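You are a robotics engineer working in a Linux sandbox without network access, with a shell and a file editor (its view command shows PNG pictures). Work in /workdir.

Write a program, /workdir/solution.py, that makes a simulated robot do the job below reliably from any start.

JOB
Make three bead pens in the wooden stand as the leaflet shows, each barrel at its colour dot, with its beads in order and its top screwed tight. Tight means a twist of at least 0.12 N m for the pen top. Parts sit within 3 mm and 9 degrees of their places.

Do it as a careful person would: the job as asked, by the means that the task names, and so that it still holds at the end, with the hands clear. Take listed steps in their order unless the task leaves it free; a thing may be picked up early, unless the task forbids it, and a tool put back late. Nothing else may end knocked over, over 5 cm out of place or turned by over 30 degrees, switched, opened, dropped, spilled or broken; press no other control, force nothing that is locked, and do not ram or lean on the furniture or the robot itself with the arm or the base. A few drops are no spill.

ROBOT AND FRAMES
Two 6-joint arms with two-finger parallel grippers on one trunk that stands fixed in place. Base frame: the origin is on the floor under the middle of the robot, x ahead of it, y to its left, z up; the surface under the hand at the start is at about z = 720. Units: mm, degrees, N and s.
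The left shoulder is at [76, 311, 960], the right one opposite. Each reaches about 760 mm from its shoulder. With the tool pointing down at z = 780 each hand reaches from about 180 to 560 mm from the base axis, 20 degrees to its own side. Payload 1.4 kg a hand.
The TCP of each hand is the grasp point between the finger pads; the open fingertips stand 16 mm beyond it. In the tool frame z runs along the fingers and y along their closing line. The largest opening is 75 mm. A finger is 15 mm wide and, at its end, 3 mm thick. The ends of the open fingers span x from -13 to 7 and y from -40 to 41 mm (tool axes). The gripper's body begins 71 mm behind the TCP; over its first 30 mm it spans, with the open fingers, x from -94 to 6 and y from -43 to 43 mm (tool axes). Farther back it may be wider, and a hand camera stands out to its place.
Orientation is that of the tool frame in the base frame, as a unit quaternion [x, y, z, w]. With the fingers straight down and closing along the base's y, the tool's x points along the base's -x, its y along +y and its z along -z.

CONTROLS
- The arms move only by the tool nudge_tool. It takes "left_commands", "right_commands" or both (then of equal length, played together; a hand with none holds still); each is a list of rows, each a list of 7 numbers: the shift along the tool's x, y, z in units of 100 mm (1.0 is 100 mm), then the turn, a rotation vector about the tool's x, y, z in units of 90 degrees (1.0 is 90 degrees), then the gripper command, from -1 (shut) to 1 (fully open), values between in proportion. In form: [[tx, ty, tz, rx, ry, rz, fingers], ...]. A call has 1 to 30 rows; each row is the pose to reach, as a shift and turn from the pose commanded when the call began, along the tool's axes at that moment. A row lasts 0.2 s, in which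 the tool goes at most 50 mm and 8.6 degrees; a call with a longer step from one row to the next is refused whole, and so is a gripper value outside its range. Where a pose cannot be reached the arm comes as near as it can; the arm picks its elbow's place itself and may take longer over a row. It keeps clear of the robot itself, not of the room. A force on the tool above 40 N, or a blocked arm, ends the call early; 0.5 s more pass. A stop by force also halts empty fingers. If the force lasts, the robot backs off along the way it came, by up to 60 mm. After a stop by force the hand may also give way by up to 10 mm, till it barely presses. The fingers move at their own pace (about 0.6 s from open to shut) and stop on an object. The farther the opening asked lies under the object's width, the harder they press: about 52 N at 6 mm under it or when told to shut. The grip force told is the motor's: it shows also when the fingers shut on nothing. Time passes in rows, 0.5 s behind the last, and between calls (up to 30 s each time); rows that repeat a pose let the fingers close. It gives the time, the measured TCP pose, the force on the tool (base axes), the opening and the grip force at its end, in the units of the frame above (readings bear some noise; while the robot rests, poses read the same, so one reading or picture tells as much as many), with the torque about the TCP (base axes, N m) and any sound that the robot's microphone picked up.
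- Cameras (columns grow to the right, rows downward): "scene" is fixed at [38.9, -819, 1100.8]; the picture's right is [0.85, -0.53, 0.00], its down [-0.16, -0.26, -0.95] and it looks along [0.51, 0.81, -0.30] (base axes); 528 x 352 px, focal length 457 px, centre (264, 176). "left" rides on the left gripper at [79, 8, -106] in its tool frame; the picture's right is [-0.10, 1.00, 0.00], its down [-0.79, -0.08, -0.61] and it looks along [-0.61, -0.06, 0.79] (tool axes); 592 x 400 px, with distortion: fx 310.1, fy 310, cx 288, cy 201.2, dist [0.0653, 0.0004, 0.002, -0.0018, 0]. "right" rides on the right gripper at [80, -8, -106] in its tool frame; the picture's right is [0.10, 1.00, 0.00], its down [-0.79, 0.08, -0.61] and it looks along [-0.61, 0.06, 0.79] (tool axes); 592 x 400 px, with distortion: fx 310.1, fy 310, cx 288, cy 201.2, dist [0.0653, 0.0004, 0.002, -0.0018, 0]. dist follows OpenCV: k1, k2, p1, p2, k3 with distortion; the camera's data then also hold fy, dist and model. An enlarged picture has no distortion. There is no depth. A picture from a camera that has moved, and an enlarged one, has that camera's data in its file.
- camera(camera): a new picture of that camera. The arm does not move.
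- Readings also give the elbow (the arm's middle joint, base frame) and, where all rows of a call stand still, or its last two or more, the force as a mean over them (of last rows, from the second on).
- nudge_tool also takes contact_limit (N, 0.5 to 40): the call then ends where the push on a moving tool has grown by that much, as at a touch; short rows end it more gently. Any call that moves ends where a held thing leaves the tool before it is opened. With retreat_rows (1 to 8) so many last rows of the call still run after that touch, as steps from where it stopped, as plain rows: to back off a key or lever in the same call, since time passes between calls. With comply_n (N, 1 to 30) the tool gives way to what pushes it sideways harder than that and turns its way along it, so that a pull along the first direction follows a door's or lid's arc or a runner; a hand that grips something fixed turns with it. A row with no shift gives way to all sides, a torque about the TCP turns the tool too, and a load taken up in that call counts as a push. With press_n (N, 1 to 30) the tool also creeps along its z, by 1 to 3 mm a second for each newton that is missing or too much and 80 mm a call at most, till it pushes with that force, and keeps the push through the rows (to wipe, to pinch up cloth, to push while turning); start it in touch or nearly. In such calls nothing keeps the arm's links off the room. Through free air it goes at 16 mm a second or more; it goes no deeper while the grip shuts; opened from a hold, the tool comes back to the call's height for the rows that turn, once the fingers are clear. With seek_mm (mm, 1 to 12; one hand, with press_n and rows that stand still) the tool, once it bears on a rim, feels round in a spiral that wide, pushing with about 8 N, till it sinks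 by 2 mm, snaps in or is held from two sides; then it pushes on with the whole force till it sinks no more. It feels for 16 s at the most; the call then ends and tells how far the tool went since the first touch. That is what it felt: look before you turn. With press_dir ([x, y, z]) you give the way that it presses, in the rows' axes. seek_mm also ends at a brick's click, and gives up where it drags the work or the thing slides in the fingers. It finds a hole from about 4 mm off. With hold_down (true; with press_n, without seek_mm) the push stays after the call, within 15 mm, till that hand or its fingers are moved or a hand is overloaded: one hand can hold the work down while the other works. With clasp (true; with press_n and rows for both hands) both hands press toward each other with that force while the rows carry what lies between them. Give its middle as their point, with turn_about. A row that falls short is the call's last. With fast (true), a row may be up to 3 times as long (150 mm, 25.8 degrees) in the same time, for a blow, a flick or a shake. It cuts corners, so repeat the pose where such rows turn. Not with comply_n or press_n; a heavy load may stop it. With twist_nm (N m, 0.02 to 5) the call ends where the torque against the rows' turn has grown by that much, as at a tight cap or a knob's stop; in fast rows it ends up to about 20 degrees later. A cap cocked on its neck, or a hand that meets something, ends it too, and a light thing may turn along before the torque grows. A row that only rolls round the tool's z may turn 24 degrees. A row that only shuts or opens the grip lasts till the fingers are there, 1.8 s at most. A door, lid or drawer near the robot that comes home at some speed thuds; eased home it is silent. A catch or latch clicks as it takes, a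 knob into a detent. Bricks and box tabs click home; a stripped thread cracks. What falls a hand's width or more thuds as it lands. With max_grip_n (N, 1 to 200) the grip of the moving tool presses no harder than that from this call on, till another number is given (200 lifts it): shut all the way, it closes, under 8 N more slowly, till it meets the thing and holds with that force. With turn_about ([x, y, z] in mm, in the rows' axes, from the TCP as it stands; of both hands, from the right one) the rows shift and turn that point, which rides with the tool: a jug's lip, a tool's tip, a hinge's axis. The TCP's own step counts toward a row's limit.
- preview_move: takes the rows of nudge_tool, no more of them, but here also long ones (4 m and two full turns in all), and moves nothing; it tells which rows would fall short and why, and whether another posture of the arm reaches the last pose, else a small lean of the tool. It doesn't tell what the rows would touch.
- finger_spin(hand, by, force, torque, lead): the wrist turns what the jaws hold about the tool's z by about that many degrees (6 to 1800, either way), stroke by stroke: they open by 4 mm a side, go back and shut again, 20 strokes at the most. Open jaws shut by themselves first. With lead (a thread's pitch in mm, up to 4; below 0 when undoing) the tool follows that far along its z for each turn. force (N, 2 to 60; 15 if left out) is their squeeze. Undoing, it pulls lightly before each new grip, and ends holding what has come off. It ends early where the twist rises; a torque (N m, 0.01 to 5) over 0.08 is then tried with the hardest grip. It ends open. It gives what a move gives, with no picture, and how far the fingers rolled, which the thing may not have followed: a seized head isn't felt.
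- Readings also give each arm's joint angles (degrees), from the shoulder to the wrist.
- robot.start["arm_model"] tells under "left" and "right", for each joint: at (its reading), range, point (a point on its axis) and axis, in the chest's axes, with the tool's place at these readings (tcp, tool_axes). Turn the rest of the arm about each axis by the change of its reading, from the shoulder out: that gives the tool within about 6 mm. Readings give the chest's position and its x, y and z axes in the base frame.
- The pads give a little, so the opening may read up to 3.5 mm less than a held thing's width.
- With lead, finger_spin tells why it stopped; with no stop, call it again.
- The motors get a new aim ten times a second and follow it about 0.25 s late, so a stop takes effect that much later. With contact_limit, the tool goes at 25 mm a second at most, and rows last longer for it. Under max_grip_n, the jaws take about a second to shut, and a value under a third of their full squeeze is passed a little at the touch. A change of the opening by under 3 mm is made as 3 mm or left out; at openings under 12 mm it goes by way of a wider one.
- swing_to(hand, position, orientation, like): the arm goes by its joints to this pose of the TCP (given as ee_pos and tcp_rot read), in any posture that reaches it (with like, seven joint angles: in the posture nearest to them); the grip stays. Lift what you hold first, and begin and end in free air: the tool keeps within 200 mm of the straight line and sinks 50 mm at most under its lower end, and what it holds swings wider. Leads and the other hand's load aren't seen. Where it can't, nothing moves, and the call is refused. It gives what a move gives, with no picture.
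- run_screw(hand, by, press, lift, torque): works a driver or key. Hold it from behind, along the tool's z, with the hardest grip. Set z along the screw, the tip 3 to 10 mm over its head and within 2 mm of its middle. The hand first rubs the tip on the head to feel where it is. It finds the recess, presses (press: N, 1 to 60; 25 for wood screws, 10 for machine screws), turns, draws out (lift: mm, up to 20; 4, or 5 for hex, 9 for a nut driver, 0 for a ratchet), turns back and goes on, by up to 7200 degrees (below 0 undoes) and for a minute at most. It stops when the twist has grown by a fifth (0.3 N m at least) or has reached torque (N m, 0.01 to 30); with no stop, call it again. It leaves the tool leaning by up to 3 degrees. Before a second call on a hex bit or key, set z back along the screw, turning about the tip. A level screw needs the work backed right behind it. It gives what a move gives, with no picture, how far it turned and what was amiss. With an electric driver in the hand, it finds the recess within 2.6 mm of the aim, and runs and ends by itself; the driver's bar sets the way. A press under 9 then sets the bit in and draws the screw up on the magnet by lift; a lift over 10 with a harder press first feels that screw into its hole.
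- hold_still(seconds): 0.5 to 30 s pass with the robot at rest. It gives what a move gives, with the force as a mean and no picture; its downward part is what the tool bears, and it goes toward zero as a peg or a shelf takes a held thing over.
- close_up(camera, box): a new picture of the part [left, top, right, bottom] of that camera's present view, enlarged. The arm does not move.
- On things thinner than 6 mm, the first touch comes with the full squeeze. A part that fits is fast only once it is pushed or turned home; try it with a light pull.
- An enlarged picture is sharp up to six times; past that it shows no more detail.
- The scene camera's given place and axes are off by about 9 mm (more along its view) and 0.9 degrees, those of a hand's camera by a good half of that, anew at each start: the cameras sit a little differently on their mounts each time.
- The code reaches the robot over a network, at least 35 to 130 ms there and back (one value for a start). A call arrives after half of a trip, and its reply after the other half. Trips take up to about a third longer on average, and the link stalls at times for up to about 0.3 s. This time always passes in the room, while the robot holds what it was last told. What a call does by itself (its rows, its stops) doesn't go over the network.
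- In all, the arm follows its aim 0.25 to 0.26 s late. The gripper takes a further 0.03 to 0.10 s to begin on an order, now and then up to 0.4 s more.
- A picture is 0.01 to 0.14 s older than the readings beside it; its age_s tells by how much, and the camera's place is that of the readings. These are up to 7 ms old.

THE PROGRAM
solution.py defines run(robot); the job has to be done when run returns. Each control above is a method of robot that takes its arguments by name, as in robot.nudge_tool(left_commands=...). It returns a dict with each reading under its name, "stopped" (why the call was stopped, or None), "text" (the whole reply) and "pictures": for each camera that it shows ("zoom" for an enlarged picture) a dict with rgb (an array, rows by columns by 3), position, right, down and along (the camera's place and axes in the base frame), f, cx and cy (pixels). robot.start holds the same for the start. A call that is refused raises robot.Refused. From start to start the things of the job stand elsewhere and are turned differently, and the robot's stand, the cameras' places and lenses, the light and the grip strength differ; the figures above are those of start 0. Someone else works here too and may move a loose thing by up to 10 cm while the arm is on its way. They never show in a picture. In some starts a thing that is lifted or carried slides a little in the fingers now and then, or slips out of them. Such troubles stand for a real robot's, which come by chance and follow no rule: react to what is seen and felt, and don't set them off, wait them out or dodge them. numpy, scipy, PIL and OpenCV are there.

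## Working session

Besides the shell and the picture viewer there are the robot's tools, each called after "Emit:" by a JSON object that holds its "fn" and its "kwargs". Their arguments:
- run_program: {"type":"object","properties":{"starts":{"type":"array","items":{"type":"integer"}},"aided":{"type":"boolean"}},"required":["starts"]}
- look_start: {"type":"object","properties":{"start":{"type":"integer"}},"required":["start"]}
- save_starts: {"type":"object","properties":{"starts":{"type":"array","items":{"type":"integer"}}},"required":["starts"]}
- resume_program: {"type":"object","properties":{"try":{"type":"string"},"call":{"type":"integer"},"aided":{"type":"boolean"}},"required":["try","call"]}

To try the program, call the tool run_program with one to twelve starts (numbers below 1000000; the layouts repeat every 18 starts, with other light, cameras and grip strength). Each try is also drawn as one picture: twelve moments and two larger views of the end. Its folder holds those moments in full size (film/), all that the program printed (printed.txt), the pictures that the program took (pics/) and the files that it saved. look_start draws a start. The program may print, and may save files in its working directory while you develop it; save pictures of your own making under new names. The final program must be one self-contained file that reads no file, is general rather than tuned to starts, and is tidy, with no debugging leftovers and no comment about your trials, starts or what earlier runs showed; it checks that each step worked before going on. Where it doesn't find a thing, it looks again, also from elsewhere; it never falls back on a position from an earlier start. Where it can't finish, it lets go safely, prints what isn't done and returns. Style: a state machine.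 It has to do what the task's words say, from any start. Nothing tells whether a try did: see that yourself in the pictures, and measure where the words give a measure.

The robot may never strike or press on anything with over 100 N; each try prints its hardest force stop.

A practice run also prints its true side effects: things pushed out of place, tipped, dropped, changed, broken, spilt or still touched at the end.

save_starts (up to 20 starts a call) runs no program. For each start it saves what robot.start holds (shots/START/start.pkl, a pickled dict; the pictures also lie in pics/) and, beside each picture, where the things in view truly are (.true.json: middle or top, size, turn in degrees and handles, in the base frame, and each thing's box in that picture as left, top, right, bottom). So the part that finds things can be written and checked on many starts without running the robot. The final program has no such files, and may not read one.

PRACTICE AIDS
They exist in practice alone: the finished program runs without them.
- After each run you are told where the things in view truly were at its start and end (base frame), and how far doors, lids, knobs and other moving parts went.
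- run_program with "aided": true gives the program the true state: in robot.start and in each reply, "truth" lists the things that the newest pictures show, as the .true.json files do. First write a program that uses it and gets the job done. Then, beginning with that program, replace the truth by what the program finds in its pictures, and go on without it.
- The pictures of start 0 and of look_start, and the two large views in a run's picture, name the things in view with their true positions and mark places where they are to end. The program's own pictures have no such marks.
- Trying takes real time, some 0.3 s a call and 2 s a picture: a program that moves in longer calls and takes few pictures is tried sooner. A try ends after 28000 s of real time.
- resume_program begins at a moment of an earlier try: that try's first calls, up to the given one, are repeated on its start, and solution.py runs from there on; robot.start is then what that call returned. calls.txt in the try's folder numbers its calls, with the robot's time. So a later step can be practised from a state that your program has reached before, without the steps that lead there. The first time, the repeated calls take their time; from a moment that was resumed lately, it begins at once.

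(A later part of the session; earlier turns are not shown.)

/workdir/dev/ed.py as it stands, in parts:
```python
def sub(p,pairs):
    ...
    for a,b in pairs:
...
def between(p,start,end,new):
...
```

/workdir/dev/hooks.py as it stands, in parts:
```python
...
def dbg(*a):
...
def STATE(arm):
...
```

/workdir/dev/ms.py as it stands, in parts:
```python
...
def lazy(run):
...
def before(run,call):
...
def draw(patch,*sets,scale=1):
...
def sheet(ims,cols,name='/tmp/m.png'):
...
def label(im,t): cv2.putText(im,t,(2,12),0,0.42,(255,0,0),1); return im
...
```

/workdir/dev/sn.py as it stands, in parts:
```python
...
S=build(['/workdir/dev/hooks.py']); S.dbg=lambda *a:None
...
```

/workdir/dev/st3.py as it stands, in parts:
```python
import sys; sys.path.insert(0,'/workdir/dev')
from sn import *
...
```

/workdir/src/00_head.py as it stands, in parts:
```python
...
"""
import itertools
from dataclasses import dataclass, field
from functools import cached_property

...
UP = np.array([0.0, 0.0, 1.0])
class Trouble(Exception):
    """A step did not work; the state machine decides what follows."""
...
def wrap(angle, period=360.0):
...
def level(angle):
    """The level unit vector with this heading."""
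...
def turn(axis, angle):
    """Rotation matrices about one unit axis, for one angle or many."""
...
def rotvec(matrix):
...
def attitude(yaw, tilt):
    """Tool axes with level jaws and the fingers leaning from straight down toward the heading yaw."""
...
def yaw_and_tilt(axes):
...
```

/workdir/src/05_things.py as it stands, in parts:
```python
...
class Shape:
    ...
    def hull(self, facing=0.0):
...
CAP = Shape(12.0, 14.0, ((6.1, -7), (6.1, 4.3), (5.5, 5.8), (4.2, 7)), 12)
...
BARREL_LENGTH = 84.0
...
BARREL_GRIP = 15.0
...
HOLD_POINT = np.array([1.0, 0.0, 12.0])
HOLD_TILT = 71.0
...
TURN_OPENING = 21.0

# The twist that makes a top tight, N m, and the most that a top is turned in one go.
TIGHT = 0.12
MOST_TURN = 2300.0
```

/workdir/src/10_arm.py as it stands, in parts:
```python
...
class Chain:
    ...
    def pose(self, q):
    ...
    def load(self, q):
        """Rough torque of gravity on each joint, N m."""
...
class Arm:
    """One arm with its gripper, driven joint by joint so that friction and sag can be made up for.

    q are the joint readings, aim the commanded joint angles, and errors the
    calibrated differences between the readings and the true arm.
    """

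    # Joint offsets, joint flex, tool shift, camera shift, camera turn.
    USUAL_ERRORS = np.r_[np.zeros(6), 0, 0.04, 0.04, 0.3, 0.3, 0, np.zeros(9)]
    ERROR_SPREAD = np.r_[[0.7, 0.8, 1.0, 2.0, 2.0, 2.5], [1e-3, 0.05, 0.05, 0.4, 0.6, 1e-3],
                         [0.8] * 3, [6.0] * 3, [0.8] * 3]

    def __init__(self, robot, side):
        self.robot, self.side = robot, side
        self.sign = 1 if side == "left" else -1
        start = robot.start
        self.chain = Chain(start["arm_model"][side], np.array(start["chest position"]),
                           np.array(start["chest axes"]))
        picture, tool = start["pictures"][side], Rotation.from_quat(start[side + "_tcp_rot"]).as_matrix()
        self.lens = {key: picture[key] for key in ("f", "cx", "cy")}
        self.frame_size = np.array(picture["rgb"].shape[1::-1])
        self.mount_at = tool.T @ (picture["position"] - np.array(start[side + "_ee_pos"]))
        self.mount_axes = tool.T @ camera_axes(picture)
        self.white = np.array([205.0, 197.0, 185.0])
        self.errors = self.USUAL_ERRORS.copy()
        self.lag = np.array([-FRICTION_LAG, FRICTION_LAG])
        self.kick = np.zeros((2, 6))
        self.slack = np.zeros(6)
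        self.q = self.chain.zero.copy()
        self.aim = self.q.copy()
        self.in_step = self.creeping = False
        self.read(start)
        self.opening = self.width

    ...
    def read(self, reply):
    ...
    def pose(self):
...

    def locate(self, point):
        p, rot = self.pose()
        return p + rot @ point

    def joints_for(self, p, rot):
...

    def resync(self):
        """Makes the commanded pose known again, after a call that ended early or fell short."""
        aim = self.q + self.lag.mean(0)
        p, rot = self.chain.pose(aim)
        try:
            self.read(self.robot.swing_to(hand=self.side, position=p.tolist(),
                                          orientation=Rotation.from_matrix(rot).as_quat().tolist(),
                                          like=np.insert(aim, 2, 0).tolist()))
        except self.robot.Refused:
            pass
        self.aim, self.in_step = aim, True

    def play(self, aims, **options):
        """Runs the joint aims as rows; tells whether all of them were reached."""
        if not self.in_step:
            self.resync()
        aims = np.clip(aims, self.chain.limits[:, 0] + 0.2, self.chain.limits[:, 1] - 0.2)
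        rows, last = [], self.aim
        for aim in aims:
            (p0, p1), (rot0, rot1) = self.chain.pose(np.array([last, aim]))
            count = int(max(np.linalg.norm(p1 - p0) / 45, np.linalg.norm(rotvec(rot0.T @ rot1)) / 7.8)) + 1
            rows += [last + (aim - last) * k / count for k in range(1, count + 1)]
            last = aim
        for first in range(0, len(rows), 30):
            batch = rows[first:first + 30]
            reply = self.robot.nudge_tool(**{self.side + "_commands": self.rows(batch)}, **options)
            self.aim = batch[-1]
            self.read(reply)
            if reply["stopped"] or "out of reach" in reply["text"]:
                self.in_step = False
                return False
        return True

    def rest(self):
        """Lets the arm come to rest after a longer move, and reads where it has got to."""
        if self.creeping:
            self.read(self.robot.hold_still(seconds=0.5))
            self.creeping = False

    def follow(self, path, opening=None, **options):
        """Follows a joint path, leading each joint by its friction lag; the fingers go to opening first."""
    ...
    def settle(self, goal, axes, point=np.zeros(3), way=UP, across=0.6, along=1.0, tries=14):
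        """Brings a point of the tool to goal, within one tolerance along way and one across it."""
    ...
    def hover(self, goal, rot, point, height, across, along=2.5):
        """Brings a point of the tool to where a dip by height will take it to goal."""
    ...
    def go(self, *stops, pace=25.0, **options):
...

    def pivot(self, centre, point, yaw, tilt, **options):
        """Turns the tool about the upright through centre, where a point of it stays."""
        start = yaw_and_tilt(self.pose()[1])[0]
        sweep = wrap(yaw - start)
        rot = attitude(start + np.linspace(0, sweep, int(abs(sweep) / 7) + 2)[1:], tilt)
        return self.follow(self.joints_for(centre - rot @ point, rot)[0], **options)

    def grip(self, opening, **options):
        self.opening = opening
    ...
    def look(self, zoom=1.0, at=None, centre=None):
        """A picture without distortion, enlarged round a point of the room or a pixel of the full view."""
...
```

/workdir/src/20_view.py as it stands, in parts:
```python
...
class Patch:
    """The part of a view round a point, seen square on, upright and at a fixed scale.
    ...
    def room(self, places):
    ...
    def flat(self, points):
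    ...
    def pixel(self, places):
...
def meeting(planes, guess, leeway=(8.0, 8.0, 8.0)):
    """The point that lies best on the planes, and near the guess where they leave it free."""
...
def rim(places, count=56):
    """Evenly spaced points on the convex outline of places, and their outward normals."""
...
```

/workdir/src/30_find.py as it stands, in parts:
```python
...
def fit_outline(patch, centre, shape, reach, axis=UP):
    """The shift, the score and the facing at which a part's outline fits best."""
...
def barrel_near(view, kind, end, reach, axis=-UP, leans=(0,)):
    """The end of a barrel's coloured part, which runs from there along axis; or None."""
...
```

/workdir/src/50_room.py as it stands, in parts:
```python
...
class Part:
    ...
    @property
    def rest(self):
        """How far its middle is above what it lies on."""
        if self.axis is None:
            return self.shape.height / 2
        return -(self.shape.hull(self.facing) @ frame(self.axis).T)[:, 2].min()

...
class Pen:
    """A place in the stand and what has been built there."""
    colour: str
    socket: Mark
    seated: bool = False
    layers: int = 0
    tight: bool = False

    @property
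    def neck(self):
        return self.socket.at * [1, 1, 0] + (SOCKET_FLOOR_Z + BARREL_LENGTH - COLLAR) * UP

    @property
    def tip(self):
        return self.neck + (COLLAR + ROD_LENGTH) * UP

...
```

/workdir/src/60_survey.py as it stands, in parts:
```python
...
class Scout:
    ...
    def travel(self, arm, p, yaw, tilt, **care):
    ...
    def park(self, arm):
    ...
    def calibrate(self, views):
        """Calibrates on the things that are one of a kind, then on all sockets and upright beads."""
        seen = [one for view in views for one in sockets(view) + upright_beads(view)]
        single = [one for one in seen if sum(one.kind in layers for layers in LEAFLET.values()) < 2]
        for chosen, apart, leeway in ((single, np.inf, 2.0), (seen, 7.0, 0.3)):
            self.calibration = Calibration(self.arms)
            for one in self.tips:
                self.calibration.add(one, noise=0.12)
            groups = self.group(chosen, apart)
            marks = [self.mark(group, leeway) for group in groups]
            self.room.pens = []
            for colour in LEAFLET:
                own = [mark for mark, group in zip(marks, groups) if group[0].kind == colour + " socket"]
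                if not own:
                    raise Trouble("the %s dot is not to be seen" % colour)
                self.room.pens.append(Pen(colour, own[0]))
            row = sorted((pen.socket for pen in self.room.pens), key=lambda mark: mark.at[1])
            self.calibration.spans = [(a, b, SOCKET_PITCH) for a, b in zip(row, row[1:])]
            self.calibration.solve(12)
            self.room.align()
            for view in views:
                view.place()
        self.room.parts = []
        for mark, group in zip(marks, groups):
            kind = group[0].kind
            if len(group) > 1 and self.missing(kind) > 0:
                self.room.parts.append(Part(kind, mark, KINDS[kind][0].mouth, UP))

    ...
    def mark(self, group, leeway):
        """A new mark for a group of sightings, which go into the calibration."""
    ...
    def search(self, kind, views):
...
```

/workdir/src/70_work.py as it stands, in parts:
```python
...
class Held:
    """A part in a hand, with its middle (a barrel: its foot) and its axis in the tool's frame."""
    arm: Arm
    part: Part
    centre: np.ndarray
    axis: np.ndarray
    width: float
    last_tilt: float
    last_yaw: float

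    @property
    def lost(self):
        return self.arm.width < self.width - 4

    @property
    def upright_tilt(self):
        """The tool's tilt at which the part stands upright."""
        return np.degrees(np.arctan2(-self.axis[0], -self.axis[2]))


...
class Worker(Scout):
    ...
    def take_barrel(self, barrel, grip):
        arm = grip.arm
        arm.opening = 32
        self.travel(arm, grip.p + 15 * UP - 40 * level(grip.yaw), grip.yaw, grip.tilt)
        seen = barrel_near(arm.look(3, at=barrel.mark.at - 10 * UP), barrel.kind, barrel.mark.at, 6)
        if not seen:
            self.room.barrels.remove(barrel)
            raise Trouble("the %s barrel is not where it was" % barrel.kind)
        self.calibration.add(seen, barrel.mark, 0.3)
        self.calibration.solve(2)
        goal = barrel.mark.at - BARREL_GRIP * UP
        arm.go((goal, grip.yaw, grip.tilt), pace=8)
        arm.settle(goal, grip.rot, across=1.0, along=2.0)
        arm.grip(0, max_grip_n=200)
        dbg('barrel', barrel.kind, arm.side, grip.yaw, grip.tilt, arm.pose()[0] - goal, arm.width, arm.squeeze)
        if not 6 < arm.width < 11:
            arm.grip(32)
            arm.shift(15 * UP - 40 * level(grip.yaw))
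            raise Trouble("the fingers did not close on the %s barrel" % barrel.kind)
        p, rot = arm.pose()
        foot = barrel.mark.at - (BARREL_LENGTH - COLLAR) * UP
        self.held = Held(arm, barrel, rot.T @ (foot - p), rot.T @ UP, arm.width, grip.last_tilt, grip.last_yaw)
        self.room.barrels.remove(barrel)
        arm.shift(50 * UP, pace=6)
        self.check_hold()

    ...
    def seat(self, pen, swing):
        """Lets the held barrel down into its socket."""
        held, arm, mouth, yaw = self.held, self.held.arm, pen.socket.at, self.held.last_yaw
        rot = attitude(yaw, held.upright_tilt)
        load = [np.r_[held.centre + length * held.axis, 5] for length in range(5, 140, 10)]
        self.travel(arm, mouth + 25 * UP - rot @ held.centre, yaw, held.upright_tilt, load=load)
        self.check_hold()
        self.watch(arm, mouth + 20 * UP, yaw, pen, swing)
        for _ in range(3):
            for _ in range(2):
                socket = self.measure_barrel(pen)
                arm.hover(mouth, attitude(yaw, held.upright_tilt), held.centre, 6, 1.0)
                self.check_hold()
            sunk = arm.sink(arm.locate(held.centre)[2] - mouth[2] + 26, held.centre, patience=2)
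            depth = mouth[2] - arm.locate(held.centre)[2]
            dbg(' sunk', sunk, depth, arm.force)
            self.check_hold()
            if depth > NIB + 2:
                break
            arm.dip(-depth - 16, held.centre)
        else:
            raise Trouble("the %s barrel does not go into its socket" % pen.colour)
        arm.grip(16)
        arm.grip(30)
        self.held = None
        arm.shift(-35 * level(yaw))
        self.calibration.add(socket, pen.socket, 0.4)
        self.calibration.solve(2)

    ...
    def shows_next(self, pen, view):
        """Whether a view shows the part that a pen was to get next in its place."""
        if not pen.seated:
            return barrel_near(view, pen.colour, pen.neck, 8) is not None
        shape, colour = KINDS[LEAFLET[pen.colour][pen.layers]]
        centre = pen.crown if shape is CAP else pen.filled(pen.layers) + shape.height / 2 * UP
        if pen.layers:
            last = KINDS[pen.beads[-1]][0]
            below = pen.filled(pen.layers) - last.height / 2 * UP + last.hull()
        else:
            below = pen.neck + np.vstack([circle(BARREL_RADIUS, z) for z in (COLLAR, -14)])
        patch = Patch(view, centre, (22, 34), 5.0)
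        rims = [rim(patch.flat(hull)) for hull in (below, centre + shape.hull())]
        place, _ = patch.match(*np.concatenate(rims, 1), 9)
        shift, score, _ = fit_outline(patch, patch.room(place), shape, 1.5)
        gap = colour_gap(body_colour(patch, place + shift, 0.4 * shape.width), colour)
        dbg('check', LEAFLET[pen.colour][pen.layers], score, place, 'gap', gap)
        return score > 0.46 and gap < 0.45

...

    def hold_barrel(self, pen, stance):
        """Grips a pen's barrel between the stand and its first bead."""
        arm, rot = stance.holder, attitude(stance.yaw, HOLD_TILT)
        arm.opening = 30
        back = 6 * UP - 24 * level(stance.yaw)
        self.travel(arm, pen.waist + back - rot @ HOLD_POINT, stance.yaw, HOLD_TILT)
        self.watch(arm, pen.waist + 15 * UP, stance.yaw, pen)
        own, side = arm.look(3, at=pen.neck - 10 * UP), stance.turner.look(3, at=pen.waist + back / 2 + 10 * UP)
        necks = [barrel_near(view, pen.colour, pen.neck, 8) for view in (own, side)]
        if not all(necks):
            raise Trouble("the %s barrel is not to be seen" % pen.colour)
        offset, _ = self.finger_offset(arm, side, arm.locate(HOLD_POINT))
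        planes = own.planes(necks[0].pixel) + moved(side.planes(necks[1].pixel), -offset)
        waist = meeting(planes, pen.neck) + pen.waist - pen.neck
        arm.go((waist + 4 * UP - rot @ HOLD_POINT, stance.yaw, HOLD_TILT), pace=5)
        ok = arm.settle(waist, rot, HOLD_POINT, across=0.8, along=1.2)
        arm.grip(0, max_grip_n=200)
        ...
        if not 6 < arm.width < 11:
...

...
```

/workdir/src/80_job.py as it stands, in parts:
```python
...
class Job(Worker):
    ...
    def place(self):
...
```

View /tmp/m.png

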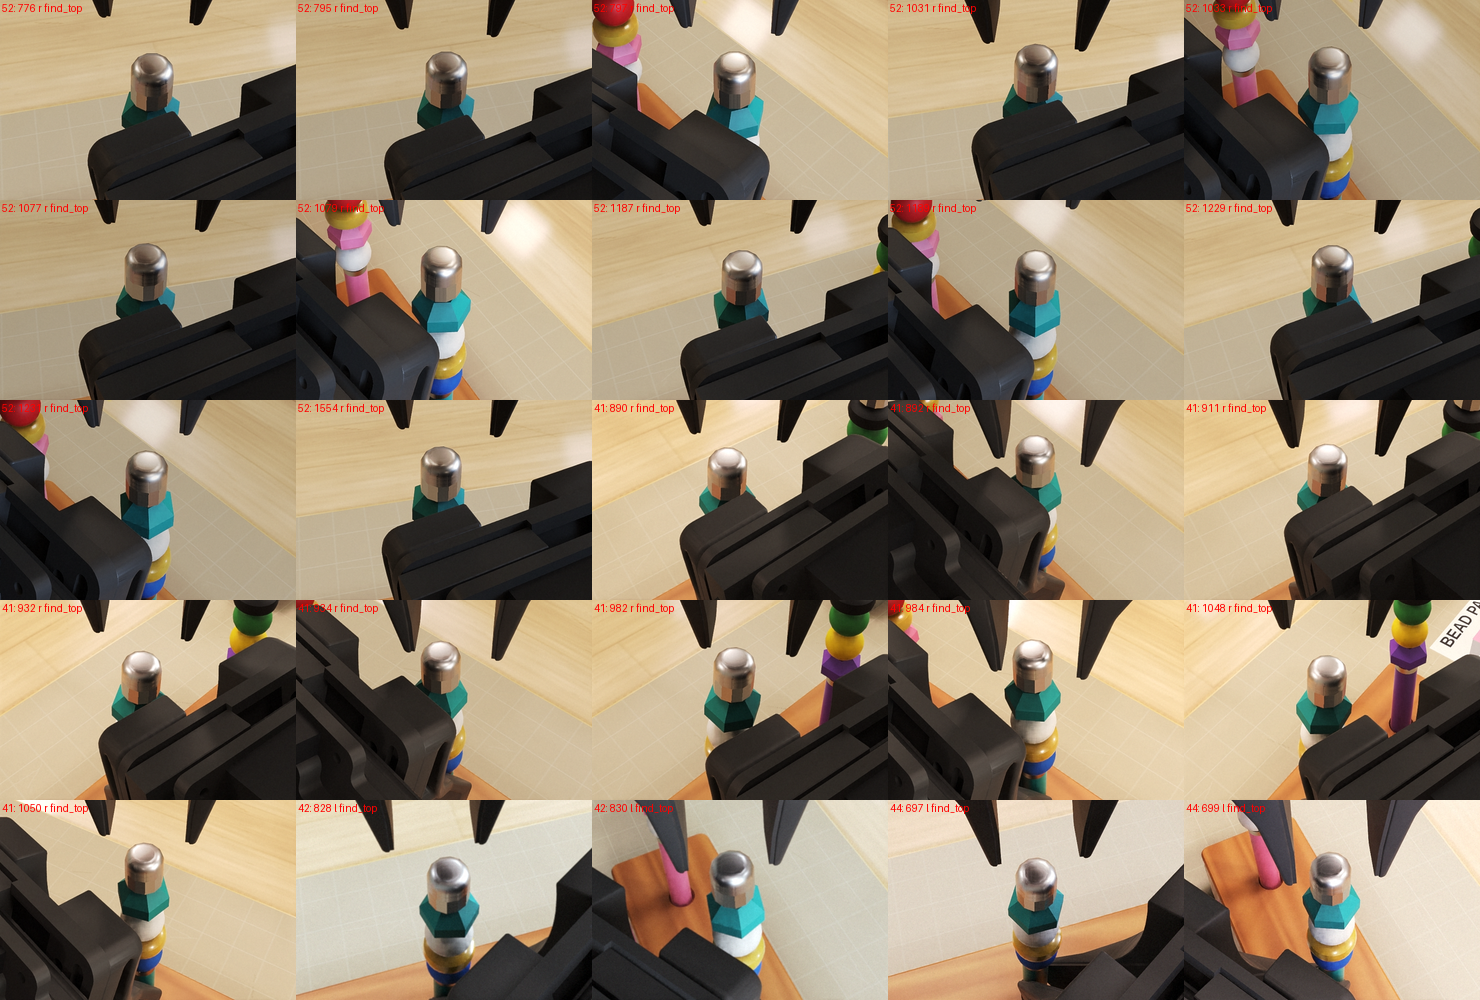

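```bash
cd /workdir; cat > dev/jq.py <<'EOF'
import sys,pickle,re,numpy as np
np.set_printoptions(precision=1,suppress=True,linewidth=220)
L=pickle.load(open('/workdir/runs/%s/log.pkl'%sys.argv[1],'rb'))
a,b=int(sys.argv[2]),int(sys.argv[3])
for c in L['calls']:
    if a<=c['n']<=b and 'p' in c:
        print(c['n'],c['rows'],c['stack'].replace('play<','')[:14],c['side'][0],c['p'],c['yt'],'q',c['q'][1:4],'lag',c['aim']-c['q'],'w',c['w'],c.get('stopped') or '',[re.sub(r'.*as the arm can','OOR',n)[:70] for n in c.get("notes",[]) if "allow a turn" not in n] or '')
EOF
python3 dev/jq.py 035_start52 1030 1057; echo; python3 dev/jq.py 035_start52 1083 1110
```

```text
1030 3 follow<pivot<f r [ 495.2 -106.6  901.6] [-19.4  14. ] q [47.2 53.  64.8] lag [ 0.2 -2.   0.5 -0.4  0.8  0.6] w 21.0  
1032 13 follow<pivot<f r [ 494.  -106.1  907.6] [51.7 15.1] q [45.1 55.6 61.5] lag [-0.4  1.5 -0.8  0.8 -0.3 -0.5] w 21.0  
1034 6 follow<go<hove r [ 494.9 -108.5  886.7] [50.7 14.6] q [45.4 59.9 56.9] lag [-0.5  1.3 -0.  -0.2  0.4  0.4] w 21.0  
1035 6 trim<settle<ho r [ 496.7 -110.6  889.7] [50.5 14.4] q [45.4 59.2 57.5] lag [-0.1  0.6  0.3 -0.3  0.4 -0.2] w 21.0  
1036 15 follow<pivot<s r [ 493.7 -109.9  883.9] [25.6 14. ] q [45.1 61.  55.2] lag [ 0.5  2.8 -4.7  6.8 11.3 45.1] w 21.0  ['OOR: row 7 (row 7: the arm would meet the other arm; short by 5.0 mm a']
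1039 19 follow<pivot<s r [ 493.7 -109.9  884. ] [25.2 14. ] q [45.1 61.  55.2] lag [ -0.6   1.6  -2.4   3.2  -7.5 -25.8] w 21.0  ['OOR: row 1 (row 1: the arm would meet the other arm; short by 2.0 mm a']
1041 8 trim<settle<st r [ 498.9 -109.7  900.4] [40.  16.5] q [43.1 60.7 55.2] lag [-0.1  0.9 -0.6  0.7 -1.1 -1.4] w 21.0  
1042 6 trim<settle<st r [ 495.6 -111.7  895.2] [45.8 15.7] q [43.2 61.9 55.3] lag [-0.   2.3 -0.8  0.7 -1.  -1.4] w 21.0  
1043 6 trim<settle<st r [ 496.6 -111.1  894.6] [48.3 16. ] q [43.2 62.  55. ] lag [-0.1  1.6 -0.9  0.8 -1.  -1.3] w 21.0  
1044 6 trim<settle<st r [ 496.8 -111.   893.9] [49.2 16. ] q [43.2 62.2 54.9] lag [-0.   1.6 -1.   0.7 -0.5 -1.3] w 21.0  
1045 3 trim<settle<st r [ 495.6 -111.7  893.8] [49.7 15.8] q [43.2 62.2 55.3] lag [-0.   1.6 -0.9  0.4 -0.4 -0.6] w 21.0  
1046 3 trim<settle<st r [ 495.5 -111.7  893.6] [49.7 15.8] q [43.2 62.2 55.2] lag [ 0.   1.6 -1.   0.4 -0.4 -0.6] w 21.0  
1047 15 follow<pivot<s r [ 498.2 -111.3  899.2] [-20.9  16.1] q [45.1 57.4 60.9] lag [ 0.4  3.4 -1.3  1.2 -0.1 -0.3] w 21.0  
1049 15 follow<pivot<s r [ 498.8 -111.3  896.7] [49.9 15.9] q [44.4 59.3 57.2] lag [-0.1  3.4 -1.7  1.8 -1.  -1.6] w 21.0  
1050 3 trim<settle<st r [ 496.6 -111.8  889.7] [50. 15.] q [45.2 59.6 57.3] lag [-0.1  1.4 -1.1  0.9 -0.6 -1. ] w 21.0  
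1051 15 follow<pivot<s r [ 494.6 -107.8  889.1] [-20.7  14. ] q [46.4 57.5 60.9] lag [ 0.4  2.8 -1.5  1.4  1.3 -0.6] w 10.9  
1053 16 follow<pivot<s r [ 498.5 -113.   894.6] [50.1 15.7] q [44.1 60.3 56.5] lag [-0.   3.7 -1.9  2.1 -1.2 -1.4] w 20.9  
1054 6 trim<settle<st r [ 495.8 -112.9  892. ] [50.3 15.4] q [44.3 60.7 56.7] lag [-0.   2.1 -1.5  0.9 -1.  -1. ] w 20.9  
1055 15 follow<pivot<s r [ 498.2 -114.6  893.5] [-20.8  15.5] q [45.9 57.3 61. ] lag [ 0.7  3.5 -1.6  1.5 -0.  -0.2] w 0.0  
1057 16 follow<pivot<s r [ 497.1 -114.   889.9] [49.4 14.8] q [45.  59.8 57.2] lag [ 0.2  3.  -0.9  1.2 -1.3 -1.8] w 21.0  

1083 15 follow<pivot<s r [ 495.4 -109.6  884.5] [28.4 14.8] q [44.6 61.8 54. ] lag [ 0.9  4.7 -4.   6.9 11.4 47.5] w 21.0  ['OOR: row 6 (row 6: the arm would meet the other arm; short by 0.0 mm a']
1086 21 follow<pivot<s r [ 495.3 -109.5  884.6] [27.7 14.8] q [44.6 61.8 54. ] lag [ -0.2   3.5  -1.7   3.2  -7.1 -23.6] w 21.0  ['OOR: row 1 (row 1: the arm would meet the other arm; short by 3.0 mm a']
1088 7 trim<settle<st r [ 498.  -108.3  896.3] [41.  16.9] q [42.7 62.6 53.5] lag [ 0.2  4.1 -1.5  1.7 -1.2 -1.9] w 21.0  
1089 6 trim<settle<st r [ 494.9 -111.   890.3] [46. 16.] q [42.8 63.8 53.4] lag [ 0.2  3.7 -1.4  1.8 -1.5 -2. ] w 21.0  
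1090 6 trim<settle<st r [ 496.9 -109.5  888.9] [48.4 16.7] q [42.7 64.2 52.6] lag [ 0.3  2.8 -1.6  1.9 -1.2 -1.8] w 21.0  
1091 6 trim<settle<st r [ 495.9 -109.7  887.5] [49.2 16.6] q [42.7 64.5 52.6] lag [ 0.3  2.8 -1.6  2.  -0.8 -1.9] w 21.0  
1092 3 trim<settle<st r [ 495.7 -110.   887.4] [49.5 16.5] q [42.7 64.5 52.7] lag [ 0.2  2.7 -1.6  1.4 -0.9 -1.4] w 21.0  
1093 3 trim<settle<st r [ 495.6 -110.1  886.7] [49.5 16.5] q [42.7 64.7 52.5] lag [ 0.2  2.7 -1.7  1.7 -0.9 -1.4] w 21.0  
1094 15 follow<pivot<s r [ 498.8 -109.5  895. ] [10.2 17.3] q [42.7 62.8 52.9] lag [ 0.7  7.  -5.8  8.5  6.3 29.9] w 21.0  ['OOR: row 9 (row 9: the arm would meet the other arm; short by 9.0 mm a']
1097 18 follow<pivot<s r [ 488.  -111.5  875.8] [ 0.1 12. ] q [46.8 59.7 58.2] lag [ -0.4   1.5  -0.3  -0.4 -13.9 -50.9] w 21.0  ['OOR: row 10 (row 10: the arm would meet the other arm; short by 1.0 mm']
1099 10 trim<settle<st r [ 487.9 -111.1  875.2] [ 1.  11.9] q [46.8 59.9 57.9] lag [  0.2   0.1  -1.9  -2.3  -8.1 -31. ] w 21.0  ['OOR: row 1 (row 1: the arm would meet the other arm; short by 5.0 mm a']
1101 15 follow<pivot<s r [ 487.4 -109.   874.8] [ 1.3 11.8] q [46.8 60.  57.7] lag [ 0.3  2.9 -3.   3.7  5.6 20.8] w 11.2  ['OOR: row 1 (row 1: the arm would meet the other arm; short by 5.0 mm a']
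1104 16 follow<pivot<s r [ 497.1 -108.9  886.8] [ 9.8 15.5] q [44.6 61.2 54.5] lag [ -0.4   4.2  -3.    4.  -12.1 -41.2] w 21.2  ['OOR: row 9 (row 9: the arm would meet the other arm; short by 0.0 mm a']
1106 9 trim<settle<st r [ 497.  -108.9  886.8] [10.9 15.5] q [44.6 61.3 54.4] lag [  0.2   2.6  -1.7   0.   -7.7 -24.8] w 21.2  ['OOR: row 1 (row 1: the arm would meet the other arm; short by 1.0 mm a']
1108 16 follow<pivot<s r [ 496.9 -108.2  886.9] [11.3 15.5] q [44.6 61.3 54.3] lag [ 0.4  5.1 -4.3  7.1  6.9 30.7] w 10.9  ['OOR: row 1 (row 1: the arm would meet the other arm; short by 1.0 mm a']
```

```bash
cd /workdir; cat > /tmp/e3.py <<'EOF'
import sys; sys.path.insert(0,'/workdir/dev')
from ed import *
sub('00_head.py',[('import itertools\n','import itertools\nimport re\n')])
between('10_arm.py','    def resync(self):','    def rest(self):','''    def resync(self):
        """Makes the commanded pose known; where the robot refuses that, it is a guess until the next time."""
        self.aim = self.q + self.lag.mean(0)
        p, rot = self.chain.pose(self.aim)
        try:
            self.read(self.robot.swing_to(hand=self.side, position=p.tolist(),
                                          orientation=Rotation.from_matrix(rot).as_quat().tolist(),
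                                          like=np.insert(self.aim, 2, 0).tolist()))
            self.in_step = True
        except self.robot.Refused:
            self.in_step = False

    def allowed(self, aims):
        """How many of these aims the robot would reach before it holds the arm back."""
        text = self.robot.preview_move(**{self.side + "_commands": self.rows(aims)})["text"]
        short = re.search(r"fall short: row (\\d+)", text)
        return int(short[1]) - 1 if short else len(aims)

    def play(self, aims, **options):
        """Runs the joint aims as rows; tells whether all of them were reached."""
        aims = np.clip(aims, self.chain.limits[:, 0] + 0.2, self.chain.limits[:, 1] - 0.2)
        rows, last = [], self.aim
        for aim in aims:
            (p0, p1), (rot0, rot1) = self.chain.pose(np.array([last, aim]))
            count = int(max(np.linalg.norm(p1 - p0) / 45, np.linalg.norm(rotvec(rot0.T @ rot1)) / 7.8)) + 1
            rows += [last + (aim - last) * k / count for k in range(1, count + 1)]
            last = aim
        for first in range(0, len(rows), 30):
            batch = rows[first:first + 30]
            count = self.allowed(batch) if self.wary else len(batch)
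            whole = count == len(batch)
            if not whole:
                batch = batch[:min(count, 28)] + [([self.aim] + batch)[count]] * 2
            reply = self.robot.nudge_tool(**{self.side + "_commands": self.rows(batch)}, **options)
            self.aim = batch[-1]
            self.read(reply)
            if reply["stopped"] or "out of reach" in reply["text"]:
                self.resync()
                return False
            if not whole:
                return False
        return True

''')
sub('10_arm.py',[
('self.in_step = self.creeping = False','self.in_step = self.creeping = self.wary = False'),
('''    q are the joint readings, aim the commanded joint angles, and errors the
    calibrated differences between the readings and the true arm.
''','''    q are the joint readings, aim the commanded joint angles, and errors the
    calibrated differences between the readings and the true arm. A wary arm
    asks before each move how far the robot would let it go.
'''),
('''    def pivot(self, centre, point, yaw, tilt, **options):
        """Turns the tool about the upright through centre, where a point of it stays."""
        start = yaw_and_tilt(self.pose()[1])[0]
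        sweep = wrap(yaw - start)
        rot = attitude(start + np.linspace(0, sweep, int(abs(sweep) / 7) + 2)[1:], tilt)
        return self.follow(self.joints_for(centre - rot @ point, rot)[0], **options)
''','''    def pivot(self, centre, point, yaw, tilt, **options):
        """Turns the tool about the upright through centre, where a point of it stays; gives how far it may turn."""
        start = self.yaw
        sweep = wrap(yaw - start)
        rot = attitude(start + np.linspace(0, sweep, int(abs(sweep) / 7) + 2)[1:], tilt)
        whole = self.follow(self.joints_for(centre - rot @ point, rot)[0], **options)
        return yaw if whole else self.yaw - 3 * np.sign(sweep)
'''),
('''    def locate(self, point):''','''    @property
    def yaw(self):
        return yaw_and_tilt(self.pose()[1])[0]

    def locate(self, point):'''),
])
sub('60_survey.py',[('''        for _ in range(2):
            if arm.follow(self.room.way_to''','''        for _ in range(2):
            if not arm.in_step:
                arm.resync()
            if arm.follow(self.room.way_to''')])
sub('50_room.py',[('''    layers: int = 0
''','''    layers: int = 0
    turned: float = 0.0
''')])
between('70_work.py','    def hold_barrel(',None,'''    def hold_barrel(self, pen, stance, deeper):
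        """Grips a pen's barrel between the stand and its first bead."""
        arm, rot = stance.holder, attitude(stance.yaw, HOLD_TILT)
        arm.opening = 30
        self.travel(arm, pen.waist + 6 * UP - 24 * level(stance.yaw) - rot @ HOLD_POINT, stance.yaw, HOLD_TILT)
        view = arm.look(3, at=pen.neck - 10 * UP)
        neck = barrel_near(view, pen.colour, pen.neck, 14)
        if not neck:
            raise Trouble("the %s barrel is not to be seen" % pen.colour)
        waist = meeting(view.planes(neck.pixel), pen.neck, (4, 4, 4)) + pen.waist - pen.neck + deeper * level(stance.yaw)
        arm.go((waist + 4 * UP - rot @ HOLD_POINT, stance.yaw, HOLD_TILT), pace=5)
        ok = arm.settle(waist, rot, HOLD_POINT, across=0.8, along=1.2)
        arm.grip(0, max_grip_n=200)
        dbg('holder', 'waist', waist - pen.waist, ok, arm.locate(HOLD_POINT) - waist, arm.width, arm.squeeze, arm.force)
        if not 7.5 < arm.width < 10.5:
            raise Trouble("the fingers did not close on the %s barrel" % pen.colour)

    def find_top(self, pen, stance):
        """Where the top's middle is, as seen from both ends of the turning hand's stroke."""
        arm, planes, above = stance.turner, [], pen.crown + 22 * UP
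        arm.opening = TURN_OPENING
        start = above - attitude(stance.last, stance.tilt) @ stance.point
        self.travel(arm, start, stance.last, stance.tilt, hands_gap=0)
        arm.wary = True
        for yaw in (stance.last, stance.first):
            arm.pivot(above, stance.point, yaw, stance.tilt)
            view = arm.look(3.5, at=pen.crown)
            patch = Patch(view, pen.crown, (24, 24), 5.0)
            shift, score, _ = fit_outline(patch, pen.crown, CAP, 11)
            dbg('  top', score, shift)
            if score < 0.42:
                raise Trouble("the top of the %s pen is not to be seen" % pen.colour)
            planes += view.planes(patch.pixel(shift))
        centre = meeting(planes, pen.crown, (4, 4, 2))
        dbg('  centre', centre - pen.crown, [round(n @ (centre - at), 1) for n, at in planes])
        return centre

    def stroke(self, stance, centre, bias, opening):
        """Turns the hand round a top and back; gives the turn, and the twist and opening at its end."""
        arm = stance.turner
        arm.settle(centre, attitude(stance.first, stance.tilt), stance.point, across=2.0, along=1.8, tries=6)
        start = arm.yaw
        was = arm.locate(stance.point) - centre
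        stance.last = arm.pivot(centre, stance.point, stance.last, stance.tilt, opening=opening, max_grip_n=200)
        result = wrap(start - arm.yaw), arm.twist(centre), arm.width
        dbg('stroke', was, arm.locate(stance.point) - centre, '%.0f M %.2f w %.1f' % result, arm.force, stance.first, stance.last, [l[:80] for l in arm.reply['text'].split('\\n') if not l.startswith(('left','right','chest','time'))])
        STATE(arm)
        stance.first = arm.pivot(centre + bias, stance.point, stance.first, stance.tilt, opening=TURN_OPENING)
        bias += 0.5 * np.clip(centre - arm.locate(stance.point), -3, 3)
        if stance.first - stance.last < 18:
            raise Trouble("the %s hand has no room to turn" % arm.side)
        return result

    def tighten(self, pen, stance):
        """Turns a top stroke by stroke, until it has long taken more than the twist asked for."""
        arm, bias = stance.turner, np.zeros(3)
        centre = self.find_top(pen, stance)
        arm.hover(centre, attitude(stance.first, stance.tilt), stance.point, 0, 1.2, 1.5)
        idle = np.mean([self.stroke(stance, centre, bias, TURN_OPENING)[1] for _ in range(2)])
        limit, firm, misses = max(MOST_TURN, pen.turned + 500), [], 0
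        while len(firm) < 3 or sum(firm) < FIRM_TURN:
            if pen.turned > limit:
                raise Trouble("the top of the %s pen does not get tight" % pen.colour)
            turned, twist, width = self.stroke(stance, centre, bias, 0)
            if abs(width - CAP.width + 1) > 2:
                misses += 1
                if misses > 2:
                    raise Trouble("the fingers did not close on the top of the %s pen" % pen.colour)
                continue
            pen.turned += max(turned - 4, 5)
            firm = firm + [turned] if twist - idle > TIGHT else firm[1:]
            if SHORT and pen.turned > SHORT: break
        pen.tight = True

    def leave_pen(self, stance):
        """Takes both hands off a pen."""
        turner, holder = stance.turner, stance.holder
        if np.linalg.norm(turner.locate(stance.point) - holder.locate(HOLD_POINT)) < 150:
            turner.grip(TURN_OPENING)
            turner.shift(40 * UP)
        turner.wary = False
        self.park(turner)
        holder.grip(24)
        holder.shift(6 * UP - 30 * level(stance.yaw), pace=6)
        self.park(holder)
''')
sub('05_things.py',[
('''# The twist that makes a top tight, N m, and the most that a top is turned in one go.
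TIGHT = 0.12
''','''# The twist that makes a top tight (N m), how far it is turned on against that, and how far at most in all.
TIGHT = 0.12
FIRM_TURN = 230.0
'''),
])
sub('70_work.py',[
('''        seen = barrel_near(arm.look(3, at=barrel.mark.at - 10 * UP), barrel.kind, barrel.mark.at, 6)
''','''        view = arm.look(3, at=barrel.mark.at - 10 * UP)
        seen = barrel_near(view, barrel.kind, barrel.mark.at, 14)
'''),
('''        goal = barrel.mark.at - BARREL_GRIP * UP
        arm.go((goal''','''        view.place()
        neck = meeting(view.planes(seen.pixel), barrel.mark.at)
        goal = neck - BARREL_GRIP * UP
        arm.go((goal'''),
('foot = barrel.mark.at - (BARREL_LENGTH','foot = neck - (BARREL_LENGTH'),
('return barrel_near(view, pen.colour, pen.neck, 8) is not None','return barrel_near(view, pen.colour, pen.neck, 11) is not None'),
])
EOF
python3 /tmp/e3.py; echo "SHORT=0" >> dev/hooks.py; cat > /tmp/t10.py <<'EOF'
import sys; sys.path.insert(0,'/workdir/dev')
from ms import *
ims=[]
for run in ('035_start52','035_start41','035_start42','035_start44'):
    L,V,view=lazy(run)
    for c in V:
        if V[c][1]['tag']!='find_top': continue
        pen=before(run,c).room.pens[1]; v=view(c); patch=S.Patch(v,pen.crown,(24,24),5.0)
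        shift,score,_=S.fit_outline(patch,pen.crown,S.CAP,11)
        ims.append(label(draw(patch,(S.rim(patch.flat(pen.crown+S.CAP.hull()))[0]+shift,(255,0,0))),'%d %.2f %s'%(c,score,shift)))
sheet(ims[:24],6)
EOF
python3 /tmp/t10.py
```

```text
(no output)
```

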